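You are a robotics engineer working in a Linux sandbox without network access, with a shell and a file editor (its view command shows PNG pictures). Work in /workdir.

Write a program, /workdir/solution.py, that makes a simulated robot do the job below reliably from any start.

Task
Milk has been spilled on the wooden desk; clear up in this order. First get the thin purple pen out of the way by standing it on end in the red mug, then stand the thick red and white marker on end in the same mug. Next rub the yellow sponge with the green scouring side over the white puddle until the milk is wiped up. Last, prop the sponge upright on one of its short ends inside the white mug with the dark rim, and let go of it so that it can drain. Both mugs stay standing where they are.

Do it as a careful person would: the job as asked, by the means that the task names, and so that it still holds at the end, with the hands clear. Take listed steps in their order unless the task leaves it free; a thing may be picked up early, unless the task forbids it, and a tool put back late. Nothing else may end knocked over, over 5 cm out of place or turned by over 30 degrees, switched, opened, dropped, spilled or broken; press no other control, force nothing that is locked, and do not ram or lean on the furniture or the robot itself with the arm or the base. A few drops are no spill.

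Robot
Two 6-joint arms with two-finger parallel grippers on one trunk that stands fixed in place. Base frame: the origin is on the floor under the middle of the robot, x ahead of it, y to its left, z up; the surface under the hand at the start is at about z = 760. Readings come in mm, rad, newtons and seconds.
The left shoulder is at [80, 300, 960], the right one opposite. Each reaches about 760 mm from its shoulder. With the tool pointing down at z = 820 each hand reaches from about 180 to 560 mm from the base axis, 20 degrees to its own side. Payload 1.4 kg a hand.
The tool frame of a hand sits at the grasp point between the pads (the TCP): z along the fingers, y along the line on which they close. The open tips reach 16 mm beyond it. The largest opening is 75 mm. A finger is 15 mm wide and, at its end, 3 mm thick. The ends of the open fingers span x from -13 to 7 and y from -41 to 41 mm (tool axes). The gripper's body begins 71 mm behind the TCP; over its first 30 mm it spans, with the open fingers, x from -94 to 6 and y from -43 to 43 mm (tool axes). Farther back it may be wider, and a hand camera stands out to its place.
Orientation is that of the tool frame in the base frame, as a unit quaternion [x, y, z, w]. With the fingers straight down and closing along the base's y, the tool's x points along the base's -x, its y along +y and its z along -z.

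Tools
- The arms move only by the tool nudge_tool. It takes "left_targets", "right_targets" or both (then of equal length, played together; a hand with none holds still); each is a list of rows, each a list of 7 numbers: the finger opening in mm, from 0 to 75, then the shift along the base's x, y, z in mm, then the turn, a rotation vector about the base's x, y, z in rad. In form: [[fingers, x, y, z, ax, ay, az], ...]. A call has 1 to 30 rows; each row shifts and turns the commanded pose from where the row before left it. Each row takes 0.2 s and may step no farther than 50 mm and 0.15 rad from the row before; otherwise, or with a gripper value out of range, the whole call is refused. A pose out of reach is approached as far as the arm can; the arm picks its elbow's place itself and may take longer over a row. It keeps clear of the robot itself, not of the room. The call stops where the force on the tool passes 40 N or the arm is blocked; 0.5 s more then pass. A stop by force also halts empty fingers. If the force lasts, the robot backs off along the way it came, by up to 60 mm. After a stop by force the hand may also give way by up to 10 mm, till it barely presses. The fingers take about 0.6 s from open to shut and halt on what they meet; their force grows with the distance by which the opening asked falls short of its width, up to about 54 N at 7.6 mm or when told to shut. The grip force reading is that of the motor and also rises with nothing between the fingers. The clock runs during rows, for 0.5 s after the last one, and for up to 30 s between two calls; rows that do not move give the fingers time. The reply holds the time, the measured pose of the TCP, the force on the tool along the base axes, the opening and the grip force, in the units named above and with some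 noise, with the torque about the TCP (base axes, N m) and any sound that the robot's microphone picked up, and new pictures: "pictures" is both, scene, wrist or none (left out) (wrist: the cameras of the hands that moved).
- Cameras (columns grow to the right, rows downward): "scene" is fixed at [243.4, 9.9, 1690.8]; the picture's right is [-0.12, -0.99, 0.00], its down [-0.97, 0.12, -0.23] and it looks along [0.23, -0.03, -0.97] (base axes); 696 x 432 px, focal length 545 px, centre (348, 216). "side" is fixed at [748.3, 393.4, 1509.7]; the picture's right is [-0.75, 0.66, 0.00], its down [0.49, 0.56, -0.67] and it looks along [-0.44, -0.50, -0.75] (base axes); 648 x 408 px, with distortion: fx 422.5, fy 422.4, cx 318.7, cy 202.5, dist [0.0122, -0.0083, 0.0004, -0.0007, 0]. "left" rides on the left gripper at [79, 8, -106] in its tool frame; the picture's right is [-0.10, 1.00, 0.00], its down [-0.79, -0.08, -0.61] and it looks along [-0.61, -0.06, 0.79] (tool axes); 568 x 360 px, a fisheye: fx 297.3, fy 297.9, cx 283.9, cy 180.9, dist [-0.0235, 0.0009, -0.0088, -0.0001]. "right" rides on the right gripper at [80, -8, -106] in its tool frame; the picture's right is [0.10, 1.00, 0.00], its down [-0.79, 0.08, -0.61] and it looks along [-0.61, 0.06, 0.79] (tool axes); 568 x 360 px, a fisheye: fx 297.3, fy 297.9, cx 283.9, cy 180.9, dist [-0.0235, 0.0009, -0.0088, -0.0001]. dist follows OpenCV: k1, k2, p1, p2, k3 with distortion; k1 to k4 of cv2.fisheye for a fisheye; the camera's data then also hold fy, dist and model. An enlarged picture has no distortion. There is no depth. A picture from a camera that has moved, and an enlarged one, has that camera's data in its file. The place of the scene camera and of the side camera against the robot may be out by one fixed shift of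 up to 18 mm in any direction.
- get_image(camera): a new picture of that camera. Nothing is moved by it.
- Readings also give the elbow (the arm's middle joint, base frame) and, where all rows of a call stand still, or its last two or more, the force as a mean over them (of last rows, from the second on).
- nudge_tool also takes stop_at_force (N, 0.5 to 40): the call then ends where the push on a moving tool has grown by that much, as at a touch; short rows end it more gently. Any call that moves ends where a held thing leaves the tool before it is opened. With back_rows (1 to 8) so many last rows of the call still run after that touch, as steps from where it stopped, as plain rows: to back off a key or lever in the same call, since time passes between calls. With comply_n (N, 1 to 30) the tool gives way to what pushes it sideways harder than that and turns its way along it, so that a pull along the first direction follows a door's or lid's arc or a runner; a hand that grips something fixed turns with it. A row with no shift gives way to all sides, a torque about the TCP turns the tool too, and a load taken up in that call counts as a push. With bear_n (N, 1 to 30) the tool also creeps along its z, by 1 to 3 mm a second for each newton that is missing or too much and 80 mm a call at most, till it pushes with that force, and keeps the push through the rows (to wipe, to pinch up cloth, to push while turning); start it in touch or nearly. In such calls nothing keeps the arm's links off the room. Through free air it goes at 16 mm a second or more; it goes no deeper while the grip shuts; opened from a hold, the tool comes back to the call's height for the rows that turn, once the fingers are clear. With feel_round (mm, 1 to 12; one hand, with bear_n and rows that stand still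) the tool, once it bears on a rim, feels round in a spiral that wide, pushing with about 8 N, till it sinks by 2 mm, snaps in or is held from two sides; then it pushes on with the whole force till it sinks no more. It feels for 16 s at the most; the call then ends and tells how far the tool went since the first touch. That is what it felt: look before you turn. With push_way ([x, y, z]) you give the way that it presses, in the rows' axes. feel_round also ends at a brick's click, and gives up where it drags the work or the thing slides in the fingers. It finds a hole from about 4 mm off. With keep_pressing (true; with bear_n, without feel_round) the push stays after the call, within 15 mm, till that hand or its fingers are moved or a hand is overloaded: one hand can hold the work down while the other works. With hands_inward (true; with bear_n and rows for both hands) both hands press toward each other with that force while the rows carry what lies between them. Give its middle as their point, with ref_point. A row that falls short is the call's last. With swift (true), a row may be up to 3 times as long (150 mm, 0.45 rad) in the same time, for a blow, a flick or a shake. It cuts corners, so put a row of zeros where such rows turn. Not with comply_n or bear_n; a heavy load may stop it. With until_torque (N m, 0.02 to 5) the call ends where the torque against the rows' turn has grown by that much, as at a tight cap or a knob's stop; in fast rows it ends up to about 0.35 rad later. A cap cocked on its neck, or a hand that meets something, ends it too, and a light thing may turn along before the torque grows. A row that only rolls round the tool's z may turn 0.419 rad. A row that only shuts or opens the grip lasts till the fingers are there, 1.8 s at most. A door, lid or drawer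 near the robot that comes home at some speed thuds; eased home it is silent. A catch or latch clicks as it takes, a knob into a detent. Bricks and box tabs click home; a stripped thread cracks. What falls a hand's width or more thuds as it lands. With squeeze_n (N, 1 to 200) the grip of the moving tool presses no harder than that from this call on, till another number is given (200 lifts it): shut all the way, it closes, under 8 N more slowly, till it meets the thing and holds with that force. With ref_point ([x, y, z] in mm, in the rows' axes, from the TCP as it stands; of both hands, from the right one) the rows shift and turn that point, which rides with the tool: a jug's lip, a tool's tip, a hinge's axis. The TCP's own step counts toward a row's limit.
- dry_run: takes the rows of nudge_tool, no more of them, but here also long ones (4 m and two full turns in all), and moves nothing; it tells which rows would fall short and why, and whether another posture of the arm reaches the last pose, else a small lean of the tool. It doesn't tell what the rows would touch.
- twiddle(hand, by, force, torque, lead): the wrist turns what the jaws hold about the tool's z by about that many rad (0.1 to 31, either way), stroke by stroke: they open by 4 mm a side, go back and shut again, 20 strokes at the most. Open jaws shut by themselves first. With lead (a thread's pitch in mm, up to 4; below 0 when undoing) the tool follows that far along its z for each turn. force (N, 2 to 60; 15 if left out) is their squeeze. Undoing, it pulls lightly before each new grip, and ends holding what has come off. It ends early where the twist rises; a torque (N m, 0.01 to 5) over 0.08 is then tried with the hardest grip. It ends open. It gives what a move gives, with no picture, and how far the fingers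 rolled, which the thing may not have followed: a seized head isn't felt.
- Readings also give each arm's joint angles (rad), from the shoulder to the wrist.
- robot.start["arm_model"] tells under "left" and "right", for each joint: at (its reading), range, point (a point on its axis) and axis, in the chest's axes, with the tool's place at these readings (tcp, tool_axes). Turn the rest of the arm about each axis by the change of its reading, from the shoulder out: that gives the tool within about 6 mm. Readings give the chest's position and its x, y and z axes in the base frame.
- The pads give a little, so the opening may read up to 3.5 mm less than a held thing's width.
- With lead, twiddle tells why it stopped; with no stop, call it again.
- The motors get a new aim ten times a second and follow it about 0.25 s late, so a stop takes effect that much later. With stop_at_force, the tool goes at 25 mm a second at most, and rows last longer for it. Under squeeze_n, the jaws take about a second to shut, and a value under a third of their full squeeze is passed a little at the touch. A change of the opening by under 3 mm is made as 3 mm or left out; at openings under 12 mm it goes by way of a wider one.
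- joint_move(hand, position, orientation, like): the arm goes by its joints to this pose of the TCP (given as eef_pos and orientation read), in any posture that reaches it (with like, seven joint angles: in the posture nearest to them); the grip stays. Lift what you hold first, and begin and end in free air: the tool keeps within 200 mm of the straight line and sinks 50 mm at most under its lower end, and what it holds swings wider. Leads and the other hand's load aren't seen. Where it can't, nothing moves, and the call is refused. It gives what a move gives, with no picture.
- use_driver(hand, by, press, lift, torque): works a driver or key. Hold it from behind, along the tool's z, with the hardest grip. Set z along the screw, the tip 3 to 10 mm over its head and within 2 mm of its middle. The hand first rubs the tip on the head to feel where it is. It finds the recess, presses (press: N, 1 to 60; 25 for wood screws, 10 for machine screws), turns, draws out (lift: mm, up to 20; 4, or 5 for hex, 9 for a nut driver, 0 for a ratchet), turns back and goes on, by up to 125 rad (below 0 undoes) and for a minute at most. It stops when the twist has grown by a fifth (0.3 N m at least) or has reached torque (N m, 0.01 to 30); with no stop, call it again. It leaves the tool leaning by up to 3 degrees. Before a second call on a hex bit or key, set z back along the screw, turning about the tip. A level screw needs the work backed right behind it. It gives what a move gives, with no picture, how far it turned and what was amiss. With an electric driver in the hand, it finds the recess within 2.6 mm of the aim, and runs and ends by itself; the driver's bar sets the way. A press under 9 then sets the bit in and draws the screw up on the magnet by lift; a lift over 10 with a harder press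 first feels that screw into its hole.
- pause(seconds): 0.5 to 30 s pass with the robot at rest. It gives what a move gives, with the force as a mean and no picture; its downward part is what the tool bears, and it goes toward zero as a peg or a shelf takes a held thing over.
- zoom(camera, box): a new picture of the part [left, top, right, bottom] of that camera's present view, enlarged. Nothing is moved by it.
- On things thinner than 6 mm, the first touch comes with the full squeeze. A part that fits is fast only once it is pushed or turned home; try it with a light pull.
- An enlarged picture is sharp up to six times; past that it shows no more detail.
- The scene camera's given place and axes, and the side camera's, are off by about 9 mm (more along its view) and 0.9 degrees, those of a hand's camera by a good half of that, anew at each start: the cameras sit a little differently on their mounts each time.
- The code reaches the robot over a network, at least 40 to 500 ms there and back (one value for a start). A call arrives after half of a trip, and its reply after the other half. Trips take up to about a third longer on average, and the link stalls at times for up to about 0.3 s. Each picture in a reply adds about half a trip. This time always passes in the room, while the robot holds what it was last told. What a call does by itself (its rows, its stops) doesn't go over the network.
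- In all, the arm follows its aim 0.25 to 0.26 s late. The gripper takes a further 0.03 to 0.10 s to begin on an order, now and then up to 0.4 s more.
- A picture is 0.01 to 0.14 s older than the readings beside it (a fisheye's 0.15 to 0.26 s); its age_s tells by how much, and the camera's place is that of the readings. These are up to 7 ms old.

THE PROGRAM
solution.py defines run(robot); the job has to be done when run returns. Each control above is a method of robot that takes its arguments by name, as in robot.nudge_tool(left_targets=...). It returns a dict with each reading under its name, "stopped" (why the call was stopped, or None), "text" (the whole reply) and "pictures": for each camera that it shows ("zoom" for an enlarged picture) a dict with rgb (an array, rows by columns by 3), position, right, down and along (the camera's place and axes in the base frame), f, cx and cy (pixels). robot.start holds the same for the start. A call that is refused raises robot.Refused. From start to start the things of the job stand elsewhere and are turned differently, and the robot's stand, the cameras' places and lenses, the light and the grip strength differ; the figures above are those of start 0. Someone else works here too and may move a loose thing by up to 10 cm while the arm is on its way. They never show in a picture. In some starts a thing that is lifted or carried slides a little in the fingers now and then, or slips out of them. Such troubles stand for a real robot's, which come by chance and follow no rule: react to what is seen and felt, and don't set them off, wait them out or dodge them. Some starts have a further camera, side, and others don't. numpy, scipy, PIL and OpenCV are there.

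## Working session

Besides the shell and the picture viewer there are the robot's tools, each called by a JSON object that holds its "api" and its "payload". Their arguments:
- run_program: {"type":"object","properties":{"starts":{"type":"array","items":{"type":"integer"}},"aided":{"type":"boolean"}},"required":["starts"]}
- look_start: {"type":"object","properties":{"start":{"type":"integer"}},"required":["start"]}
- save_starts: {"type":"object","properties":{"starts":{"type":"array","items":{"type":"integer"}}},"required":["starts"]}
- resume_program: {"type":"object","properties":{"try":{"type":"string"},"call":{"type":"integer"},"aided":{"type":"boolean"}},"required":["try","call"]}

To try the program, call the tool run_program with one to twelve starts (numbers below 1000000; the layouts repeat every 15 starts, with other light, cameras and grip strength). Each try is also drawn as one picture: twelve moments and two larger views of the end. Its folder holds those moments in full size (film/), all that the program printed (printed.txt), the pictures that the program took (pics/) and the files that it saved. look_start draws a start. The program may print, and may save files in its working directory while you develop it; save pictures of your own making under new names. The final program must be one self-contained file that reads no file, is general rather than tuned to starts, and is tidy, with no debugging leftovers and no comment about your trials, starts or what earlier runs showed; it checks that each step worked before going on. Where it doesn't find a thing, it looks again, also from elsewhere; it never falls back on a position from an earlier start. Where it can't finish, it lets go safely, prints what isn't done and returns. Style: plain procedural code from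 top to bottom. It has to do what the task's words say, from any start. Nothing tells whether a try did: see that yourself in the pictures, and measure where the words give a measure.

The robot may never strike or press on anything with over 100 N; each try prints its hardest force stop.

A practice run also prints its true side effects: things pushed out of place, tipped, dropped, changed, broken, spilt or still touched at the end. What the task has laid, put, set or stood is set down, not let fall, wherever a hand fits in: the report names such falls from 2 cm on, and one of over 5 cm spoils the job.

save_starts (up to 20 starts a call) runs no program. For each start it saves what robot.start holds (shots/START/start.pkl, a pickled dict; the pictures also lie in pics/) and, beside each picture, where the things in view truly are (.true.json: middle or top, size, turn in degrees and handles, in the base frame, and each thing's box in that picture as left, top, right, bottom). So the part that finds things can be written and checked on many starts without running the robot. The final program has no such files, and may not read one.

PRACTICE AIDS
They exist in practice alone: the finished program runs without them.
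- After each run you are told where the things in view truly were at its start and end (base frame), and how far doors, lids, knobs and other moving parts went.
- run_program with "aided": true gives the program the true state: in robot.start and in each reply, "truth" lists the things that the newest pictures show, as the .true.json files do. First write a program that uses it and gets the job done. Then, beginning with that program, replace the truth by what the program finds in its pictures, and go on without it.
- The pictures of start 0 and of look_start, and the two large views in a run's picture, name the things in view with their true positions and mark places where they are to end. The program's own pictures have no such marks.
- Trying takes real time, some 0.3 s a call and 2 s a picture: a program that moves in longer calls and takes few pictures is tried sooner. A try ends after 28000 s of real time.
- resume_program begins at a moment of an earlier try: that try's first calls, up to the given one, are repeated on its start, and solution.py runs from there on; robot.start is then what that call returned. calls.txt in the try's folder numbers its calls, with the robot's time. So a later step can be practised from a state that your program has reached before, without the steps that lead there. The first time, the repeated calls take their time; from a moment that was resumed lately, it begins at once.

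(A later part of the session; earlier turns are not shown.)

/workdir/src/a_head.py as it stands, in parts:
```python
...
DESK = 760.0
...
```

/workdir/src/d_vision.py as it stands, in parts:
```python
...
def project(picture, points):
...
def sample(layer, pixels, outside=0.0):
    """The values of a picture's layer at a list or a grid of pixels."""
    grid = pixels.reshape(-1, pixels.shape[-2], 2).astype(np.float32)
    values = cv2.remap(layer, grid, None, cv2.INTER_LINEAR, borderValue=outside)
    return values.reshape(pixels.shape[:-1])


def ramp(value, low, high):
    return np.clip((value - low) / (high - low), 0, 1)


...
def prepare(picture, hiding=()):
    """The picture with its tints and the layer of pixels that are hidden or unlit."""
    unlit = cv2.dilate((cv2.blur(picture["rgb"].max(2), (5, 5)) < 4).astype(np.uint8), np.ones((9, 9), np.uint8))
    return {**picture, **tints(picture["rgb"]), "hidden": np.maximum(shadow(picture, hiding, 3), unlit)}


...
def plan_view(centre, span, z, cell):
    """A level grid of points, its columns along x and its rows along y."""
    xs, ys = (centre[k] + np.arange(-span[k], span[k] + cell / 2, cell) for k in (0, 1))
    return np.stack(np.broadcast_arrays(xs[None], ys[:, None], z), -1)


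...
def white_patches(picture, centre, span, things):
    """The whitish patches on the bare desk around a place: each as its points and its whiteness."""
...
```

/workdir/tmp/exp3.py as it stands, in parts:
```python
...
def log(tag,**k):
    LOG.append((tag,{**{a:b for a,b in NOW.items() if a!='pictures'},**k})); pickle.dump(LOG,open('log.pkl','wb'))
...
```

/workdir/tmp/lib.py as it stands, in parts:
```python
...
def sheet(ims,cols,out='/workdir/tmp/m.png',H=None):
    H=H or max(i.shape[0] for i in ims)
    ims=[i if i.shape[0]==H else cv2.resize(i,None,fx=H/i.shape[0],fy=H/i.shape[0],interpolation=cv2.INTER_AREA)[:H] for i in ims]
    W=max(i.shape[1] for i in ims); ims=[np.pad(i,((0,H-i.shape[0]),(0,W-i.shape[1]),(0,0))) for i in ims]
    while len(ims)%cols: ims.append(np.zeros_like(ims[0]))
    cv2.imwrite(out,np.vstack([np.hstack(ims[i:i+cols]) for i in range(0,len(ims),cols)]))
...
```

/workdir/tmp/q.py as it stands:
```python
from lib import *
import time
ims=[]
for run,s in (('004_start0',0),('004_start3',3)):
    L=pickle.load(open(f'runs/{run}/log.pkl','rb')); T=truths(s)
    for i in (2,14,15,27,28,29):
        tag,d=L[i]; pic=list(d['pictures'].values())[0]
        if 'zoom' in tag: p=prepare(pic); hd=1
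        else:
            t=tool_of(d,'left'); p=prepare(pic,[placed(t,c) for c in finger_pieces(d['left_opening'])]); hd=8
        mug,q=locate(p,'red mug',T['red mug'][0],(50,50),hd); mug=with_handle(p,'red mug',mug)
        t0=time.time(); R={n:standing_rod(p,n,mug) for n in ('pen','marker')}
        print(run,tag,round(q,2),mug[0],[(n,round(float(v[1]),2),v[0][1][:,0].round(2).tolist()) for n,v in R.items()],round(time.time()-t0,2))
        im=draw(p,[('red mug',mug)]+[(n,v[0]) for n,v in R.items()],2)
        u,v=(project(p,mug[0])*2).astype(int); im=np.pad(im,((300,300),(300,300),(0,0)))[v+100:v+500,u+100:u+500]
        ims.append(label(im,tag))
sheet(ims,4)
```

View /workdir/tmp/m.png

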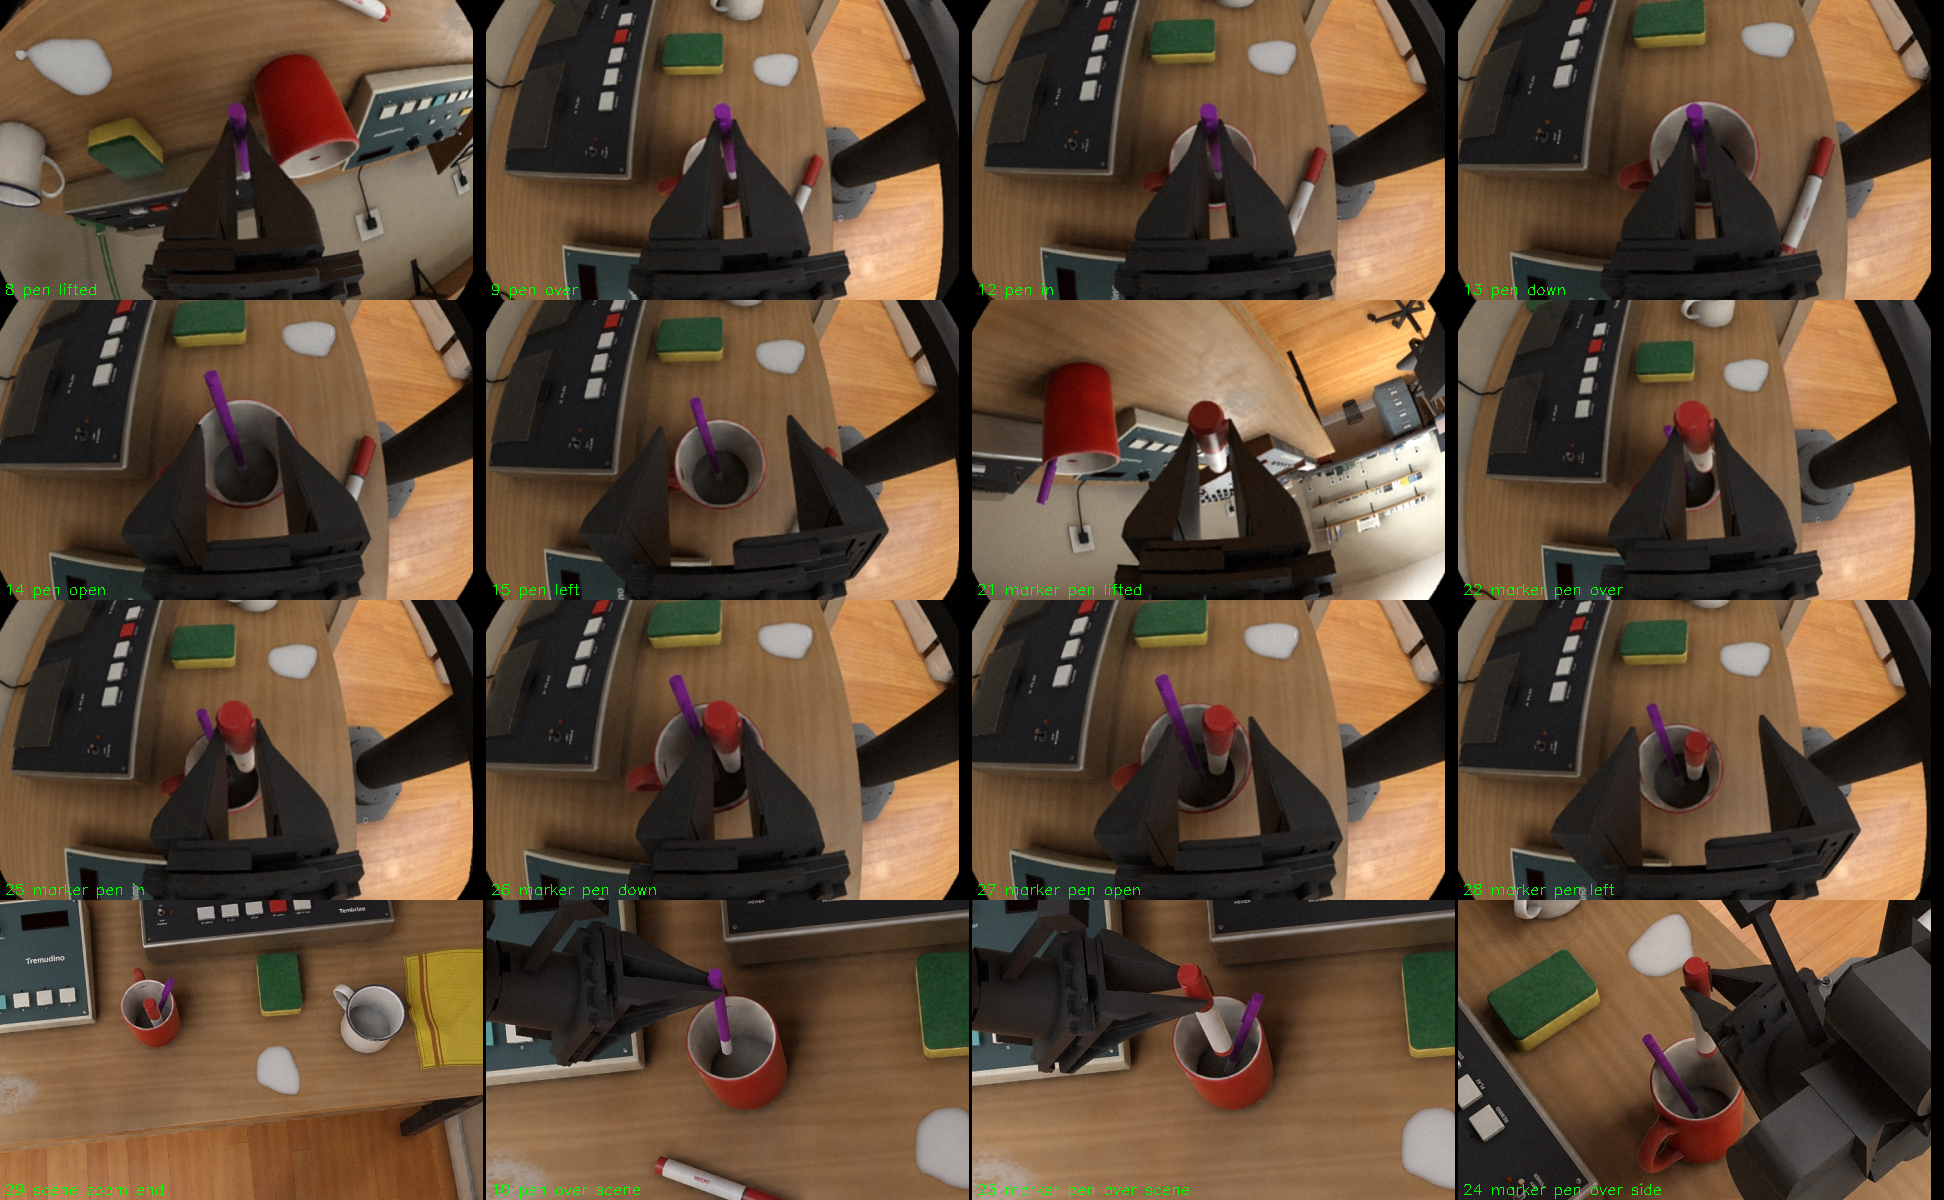

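```bash
cd /workdir; echo $PYTHONPATH; python tmp/q.py
```

```text
004_start0 scene zoom 0.58 [587.6 114.8 855.4] [('pen', 0.0, [-0.18, 0.0, 0.98]), ('marker', 0.5, [0.41, 0.04, 0.91])] 0.1
004_start0 pen open 0.89 [560.8 115.6 869.2] [('pen', 1.0, [-0.13, 0.38, -0.92]), ('marker', 0.0, [0.09, 0.26, -0.96])] 0.09
004_start0 pen left 0.89 [563.1 114.9 873. ] [('pen', 1.0, [-0.13, 0.38, -0.92]), ('marker', 0.33, [-0.3, -0.09, -0.95])] 0.07
004_start0 marker pen open 0.46 [564.1 106.8 859.3] [('pen', 1.0, [-0.16, 0.41, -0.9]), ('marker', 1.0, [0.09, 0.26, -0.96])] 0.06
004_start0 marker pen left 0.87 [562.  112.1 873. ] [('pen', 1.0, [-0.13, 0.38, -0.92]), ('marker', 1.0, [0.04, 0.3, -0.95])] 0.08
004_start0 scene zoom end 0.59 [587.4 115.1 855.4] [('pen', 1.0, [-0.0, 0.26, -0.96]), ('marker', 1.0, [0.09, 0.13, 0.99])] 0.05
004_start3 scene zoom 0.74 [523.1 122.5 855.5] [('pen', 0.0, [-0.22, 0.09, 0.97]), ('marker', 0.5, [0.41, 0.08, 0.91])] 0.07
004_start3 pen open 0.78 [520.6 116.8 871.1] [('pen', 0.86, [0.0, 0.0, 1.0]), ('marker', 0.86, [0.05, 0.05, 1.0])] 0.07
004_start3 pen left 0.86 [524.3 114.6 875.1] [('pen', 1.0, [-0.09, 0.0, 1.0]), ('marker', 0.71, [-0.13, 0.18, 0.98])] 0.06
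004_start3 marker pen open 0.72 [533.  118.1 864.9] [('pen', 1.0, [-0.21, 0.37, -0.91]), ('marker', 0.67, [-0.45, -0.0, -0.89])] 0.07
004_start3 marker pen left 0.86 [534.8 118.9 866.7] [('pen', 1.0, [-0.21, 0.37, -0.91]), ('marker', 0.0, [-0.37, 0.21, -0.91])] 0.07
004_start3 scene zoom end 0.66 [522.7 122.7 855.4] [('pen', 1.0, [-0.29, 0.33, -0.9]), ('marker', 0.5, [0.41, -0.16, 0.9])] 0.06
```

View /workdir/tmp/m.png

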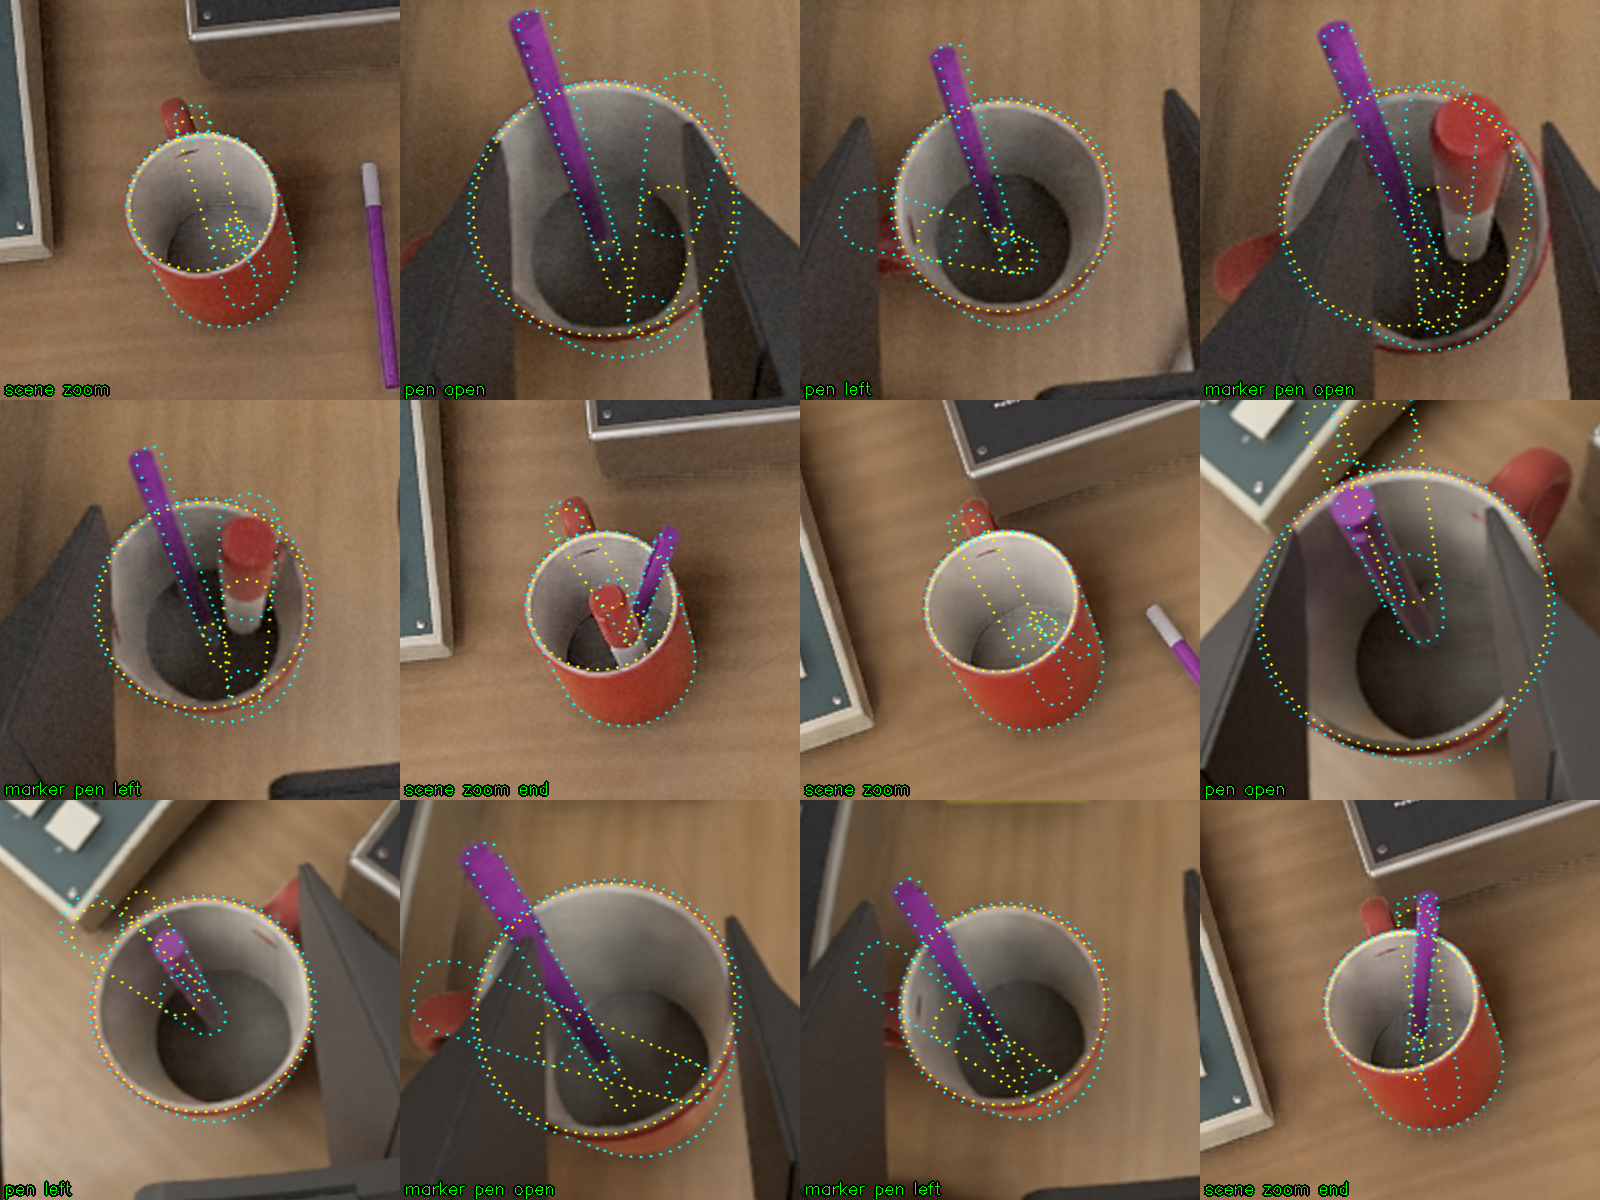

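```bash
cd /workdir; cat > tmp/q.py <<'E'
from lib import *
L=pickle.load(open('runs/007_start0/log.pkl','rb')); ims=[]
for i in (11,15,18):
    tag,d=L[i]; pic=d['pictures']['zoom']; p=prepare(pic)
    grid=plan_view((490,-70),(100,100),DESK,.5); px=project(p,grid)
    rgb=np.stack([sample(l,px) for l in cv2.split(p['rgb'].astype(np.float32))],-1)
    ims.append(rgb[:,:,::-1].astype(np.uint8))
    s=cv2.GaussianBlur(rgb,(0,0),2)+8; bl=s[...,2]/s[...,0]; print(np.percentile(bl,[5,25,50,75,95]).round(3).tolist())
    ims.append(cv2.applyColorMap((255*ramp(bl,np.median(bl)-.05,1)).astype(np.uint8),cv2.COLORMAP_JET))
    print([(len(w[0])*2.25,w[0].mean(0).round().tolist(),round(float(w[1]),1)) for w in white_patches(p,(490,-70),(100,100),[])])
sheet(ims[0::2]+ims[1::2],3)
E
python tmp/q.py; cat runs/007_start0/printed.txt | cut -c1-200 | grep -v '^    '
```

```text
[0.339, 0.487, 0.507, 0.533, 0.956]
[(4900.5, [489.0, -72.0, 760.0], 2.6)]
[0.34, 0.5, 0.535, 0.922, 0.985]
[(9.0, [455.0, -104.0, 760.0], 1.6), (2.25, [462.0, -104.0, 760.0], 1.5), (54.0, [508.0, -37.0, 760.0], 2.0), (11.25, [476.0, -34.0, 760.0], 1.8), (2.25, [534.0, 28.0, 760.0], 1.7)]
[0.339, 0.5, 0.533, 0.923, 0.985]
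[(31.5, [464.0, -104.0, 760.0], 1.9)]
{'right': array([-2.89504093, -3.8893313 , 10.82695151])}
approach 4.6 None [594.  -91.  909.9] lag [-1.6 -2.   4.7] F [-14.6, -7.1, -3.0] o 75.1 0.1
fit 0.9454545454545454 [600.57862077 -92.69365631 771.40342124] err in tool [ 0.69306965 -1.73633215 -0.43063087]
approach 6.1 None [592.9 -90.7 850.3] lag [-0.3  2.  -0.4] F [11.1, 4.4, -0.4] o 75.1 0.0
fit 0.9702970297029703 [601.80721007 -92.59706927 767.92523499] err in tool [-1.28348732 -1.95727968  0.78836561]
approach 7.6 None [598.4 -90.6 828.2] lag [3.7 4.1 9. ] F [-6.5, -2.6, 1.3] o 75.1 0.0
fit 0.9736842105263158 [603.89080084 -94.08261772 768.65961904] err in tool [ 1.60941624 -3.52774741 -1.06127379]
approach 8.7 None [591.6 -95.4 815.2] lag [-1.2  2.8 -2.7] F [2.8, 2.1, -0.2] o 75.1 0.1
fit 0.9762845849802372 [605.93220371 -92.75515779 771.12266945] err in tool [-5.93546577  2.57021942  3.63558536]
down 10.2 None [597.8 -93.6 779.3] lag [-1.9  2.   4.9] F [-9.6, -3.0, 2.8] o 75.1 0.0
0.8695827942765848 [608.42192192 -91.0151948  771.0224831 ] [-4.65630139  2.54298296 12.64420121]
squeeze 8 12.7 None [601.2 -92.8 781.1] lag [1.5 2.8 6.7] F [-0.2, 0.0, 1.5] o 51.6 4.5
squeeze 15 13.7 None [601.7 -92.8 781.6] lag [2.  2.8 7.2] F [2.0, 1.0, 0.3] o 43.5 7.2
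squeeze 25 14.7 None [601.9 -92.5 781.5] lag [2.2 3.1 7.1] F [-2.5, -1.2, 3.4] o 33.5 10.7
squeeze 12 15.7 None [602.5 -92.3 782.1] lag [2.8 3.3 7.7] F [3.8, 2.3, 1.8] o 30.0 12.6
lifted 17.3 None [598.  -95.5 823.6] lag [ -1.7   0.1 -10.8] F [8.4, 5.0, -1.8] o 29.7 11.2
over puddle 19.1 None [440.3 -77.2 827.5] lag [-2.4 -2.6 -6.9] F [6.3, 4.2, -1.1] o 29.7 11.5
pressed 21.3 None [447.5 -73.  779.2] lag [ 4.8  1.6 16.8] F [-2.7, -1.1, 7.3] o 30.0 12.8
stroked 24.3 None [457.5 -66.  779.5] lag [29.8  8.6 17.1] F [5.5, 0.9, 2.1] o 30.0 12.2
again 29.8 None [431.8 -70.3 778.9] lag [ 4.1  4.3 16.5] F [-0.7, -1.5, 6.3] o 30.0 12.8
stroked 32.8 None [454.2 -65.8 780.1] lag [26.5  8.8 17.7] F [6.0, 3.0, 1.2] o 30.0 12.2
again 38.4 None [433.  -70.3 779.1] lag [ 5.3  4.3 16.7] F [-2.7, -1.7, 7.2] o 30.0 12.7
```

View /workdir/tmp/m.png

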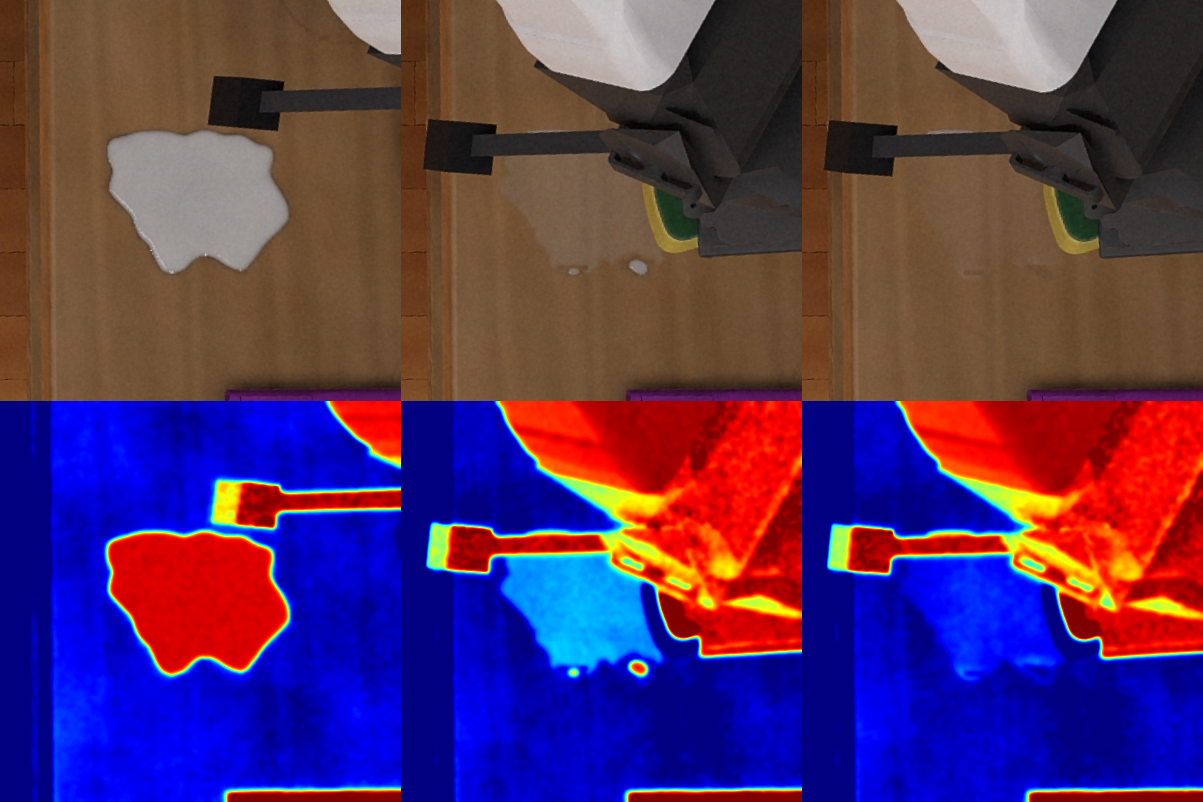

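```bash
cd /workdir; python - <<'E'
import pickle
for s in range(20):
    d=pickle.load(open(f'shots/{s}/start.pkl','rb')); p=d['pictures']['scene']
    print(s,list(d['pictures']),p['rgb'].shape[:2],[round(v) for v in p['position']],round(p['f']),p.get('model'),p.get('dist'),[round(v) for v in d['left_eef_pos']])
print([k for k in d if k not in('pictures',)]); print(d['pictures']['left'].keys())
L=pickle.load(open('runs/007_start0/log.pkl','rb')); z=L[11][1]['pictures']['zoom']; print({k:(v if k!='rgb' else v.shape) for k,v in z.items()})
E
```

```text
0 ['scene', 'right', 'left', 'side'] (432, 696) [243, 10, 1691] 545 None None [398, 303, 885]
1 ['scene', 'right', 'left', 'side'] (432, 696) [334, 208, 1728] 411 None None [398, 303, 885]
2 ['scene', 'right', 'left', 'side'] (432, 696) [470, 198, 1726] 500 None None [400, 300, 886]
3 ['scene', 'right', 'left', 'side'] (432, 696) [144, 68, 1708] 465 None None [399, 299, 885]
4 ['scene', 'right', 'left', 'side'] (432, 696) [658, 166, 1697] 482 None None [397, 301, 886]
5 ['scene', 'right', 'left', 'side'] (432, 696) [199, 78, 1730] 453 None None [399, 302, 886]
6 ['scene', 'right', 'left', 'side'] (432, 696) [485, 10, 1760] 570 None None [394, 302, 890]
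7 ['scene', 'right', 'left', 'side'] (432, 696) [158, -176, 1705] 490 None None [397, 303, 886]
8 ['scene', 'right', 'left', 'side'] (432, 696) [283, 88, 1736] 404 None None [399, 303, 885]
9 ['scene', 'right', 'left', 'side'] (432, 696) [123, -22, 1720] 594 None None [398, 298, 886]
10 ['scene', 'right', 'left', 'side'] (432, 696) [265, 34, 1718] 450 None None [397, 300, 886]
11 ['scene', 'right', 'left', 'side'] (432, 696) [104, 91, 1699] 467 None None [397, 303, 886]
12 ['scene', 'right', 'left', 'side'] (432, 696) [81, 60, 1717] 542 None None [397, 299, 885]
13 ['scene', 'right', 'left', 'side'] (432, 696) [566, -157, 1740] 481 None None [398, 302, 885]
14 ['scene', 'right', 'left', 'side'] (432, 696) [293, -21, 1738] 528 None None [398, 299, 885]
15 ['scene', 'right', 'left', 'side'] (432, 696) [587, 164, 1672] 435 None None [398, 298, 885]
16 ['scene', 'right', 'left', 'side'] (432, 696) [225, 154, 1726] 386 None None [398, 302, 885]
17 ['scene', 'right', 'left', 'side'] (432, 696) [465, 58, 1759] 525 None None [399, 303, 886]
18 ['scene', 'right', 'left', 'side'] (432, 696) [116, 82, 1695] 462 None None [399, 303, 885]
19 ['scene', 'right', 'left', 'side'] (432, 696) [323, -39, 1748] 496 None None [397, 300, 885]
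['stopped', 'text', 'time', 'left_eef_pos', 'left_orientation', 'left_contact_force', 'left_torque', 'left_opening', 'left_grip_force', 'left_joint angles', 'left_elbow', 'right_eef_pos', 'right_orientation', 'right_contact_force', 'right_torque', 'right_opening', 'right_grip_force', 'right_joint angles', 'right_elbow', 'chest position', 'chest axes', 'arm_model']
dict_keys(['position', 'right', 'down', 'along', 'f', 'cx', 'cy', 'fy', 'dist', 'model', 'age_s', 'rgb'])
{'position': array([ 243.4,    9.9, 1690.8]), 'right': array([-0.1192, -0.9929,  0.    ]), 'down': array([-0.9669,  0.1161, -0.2274]), 'along': array([ 0.2258, -0.0271, -0.9738]), 'f': 1591.9, 'cx': 266.3, 'cy': 239.4, 'age_s': 0.052, 'rgb': (432, 696, 3)}
```

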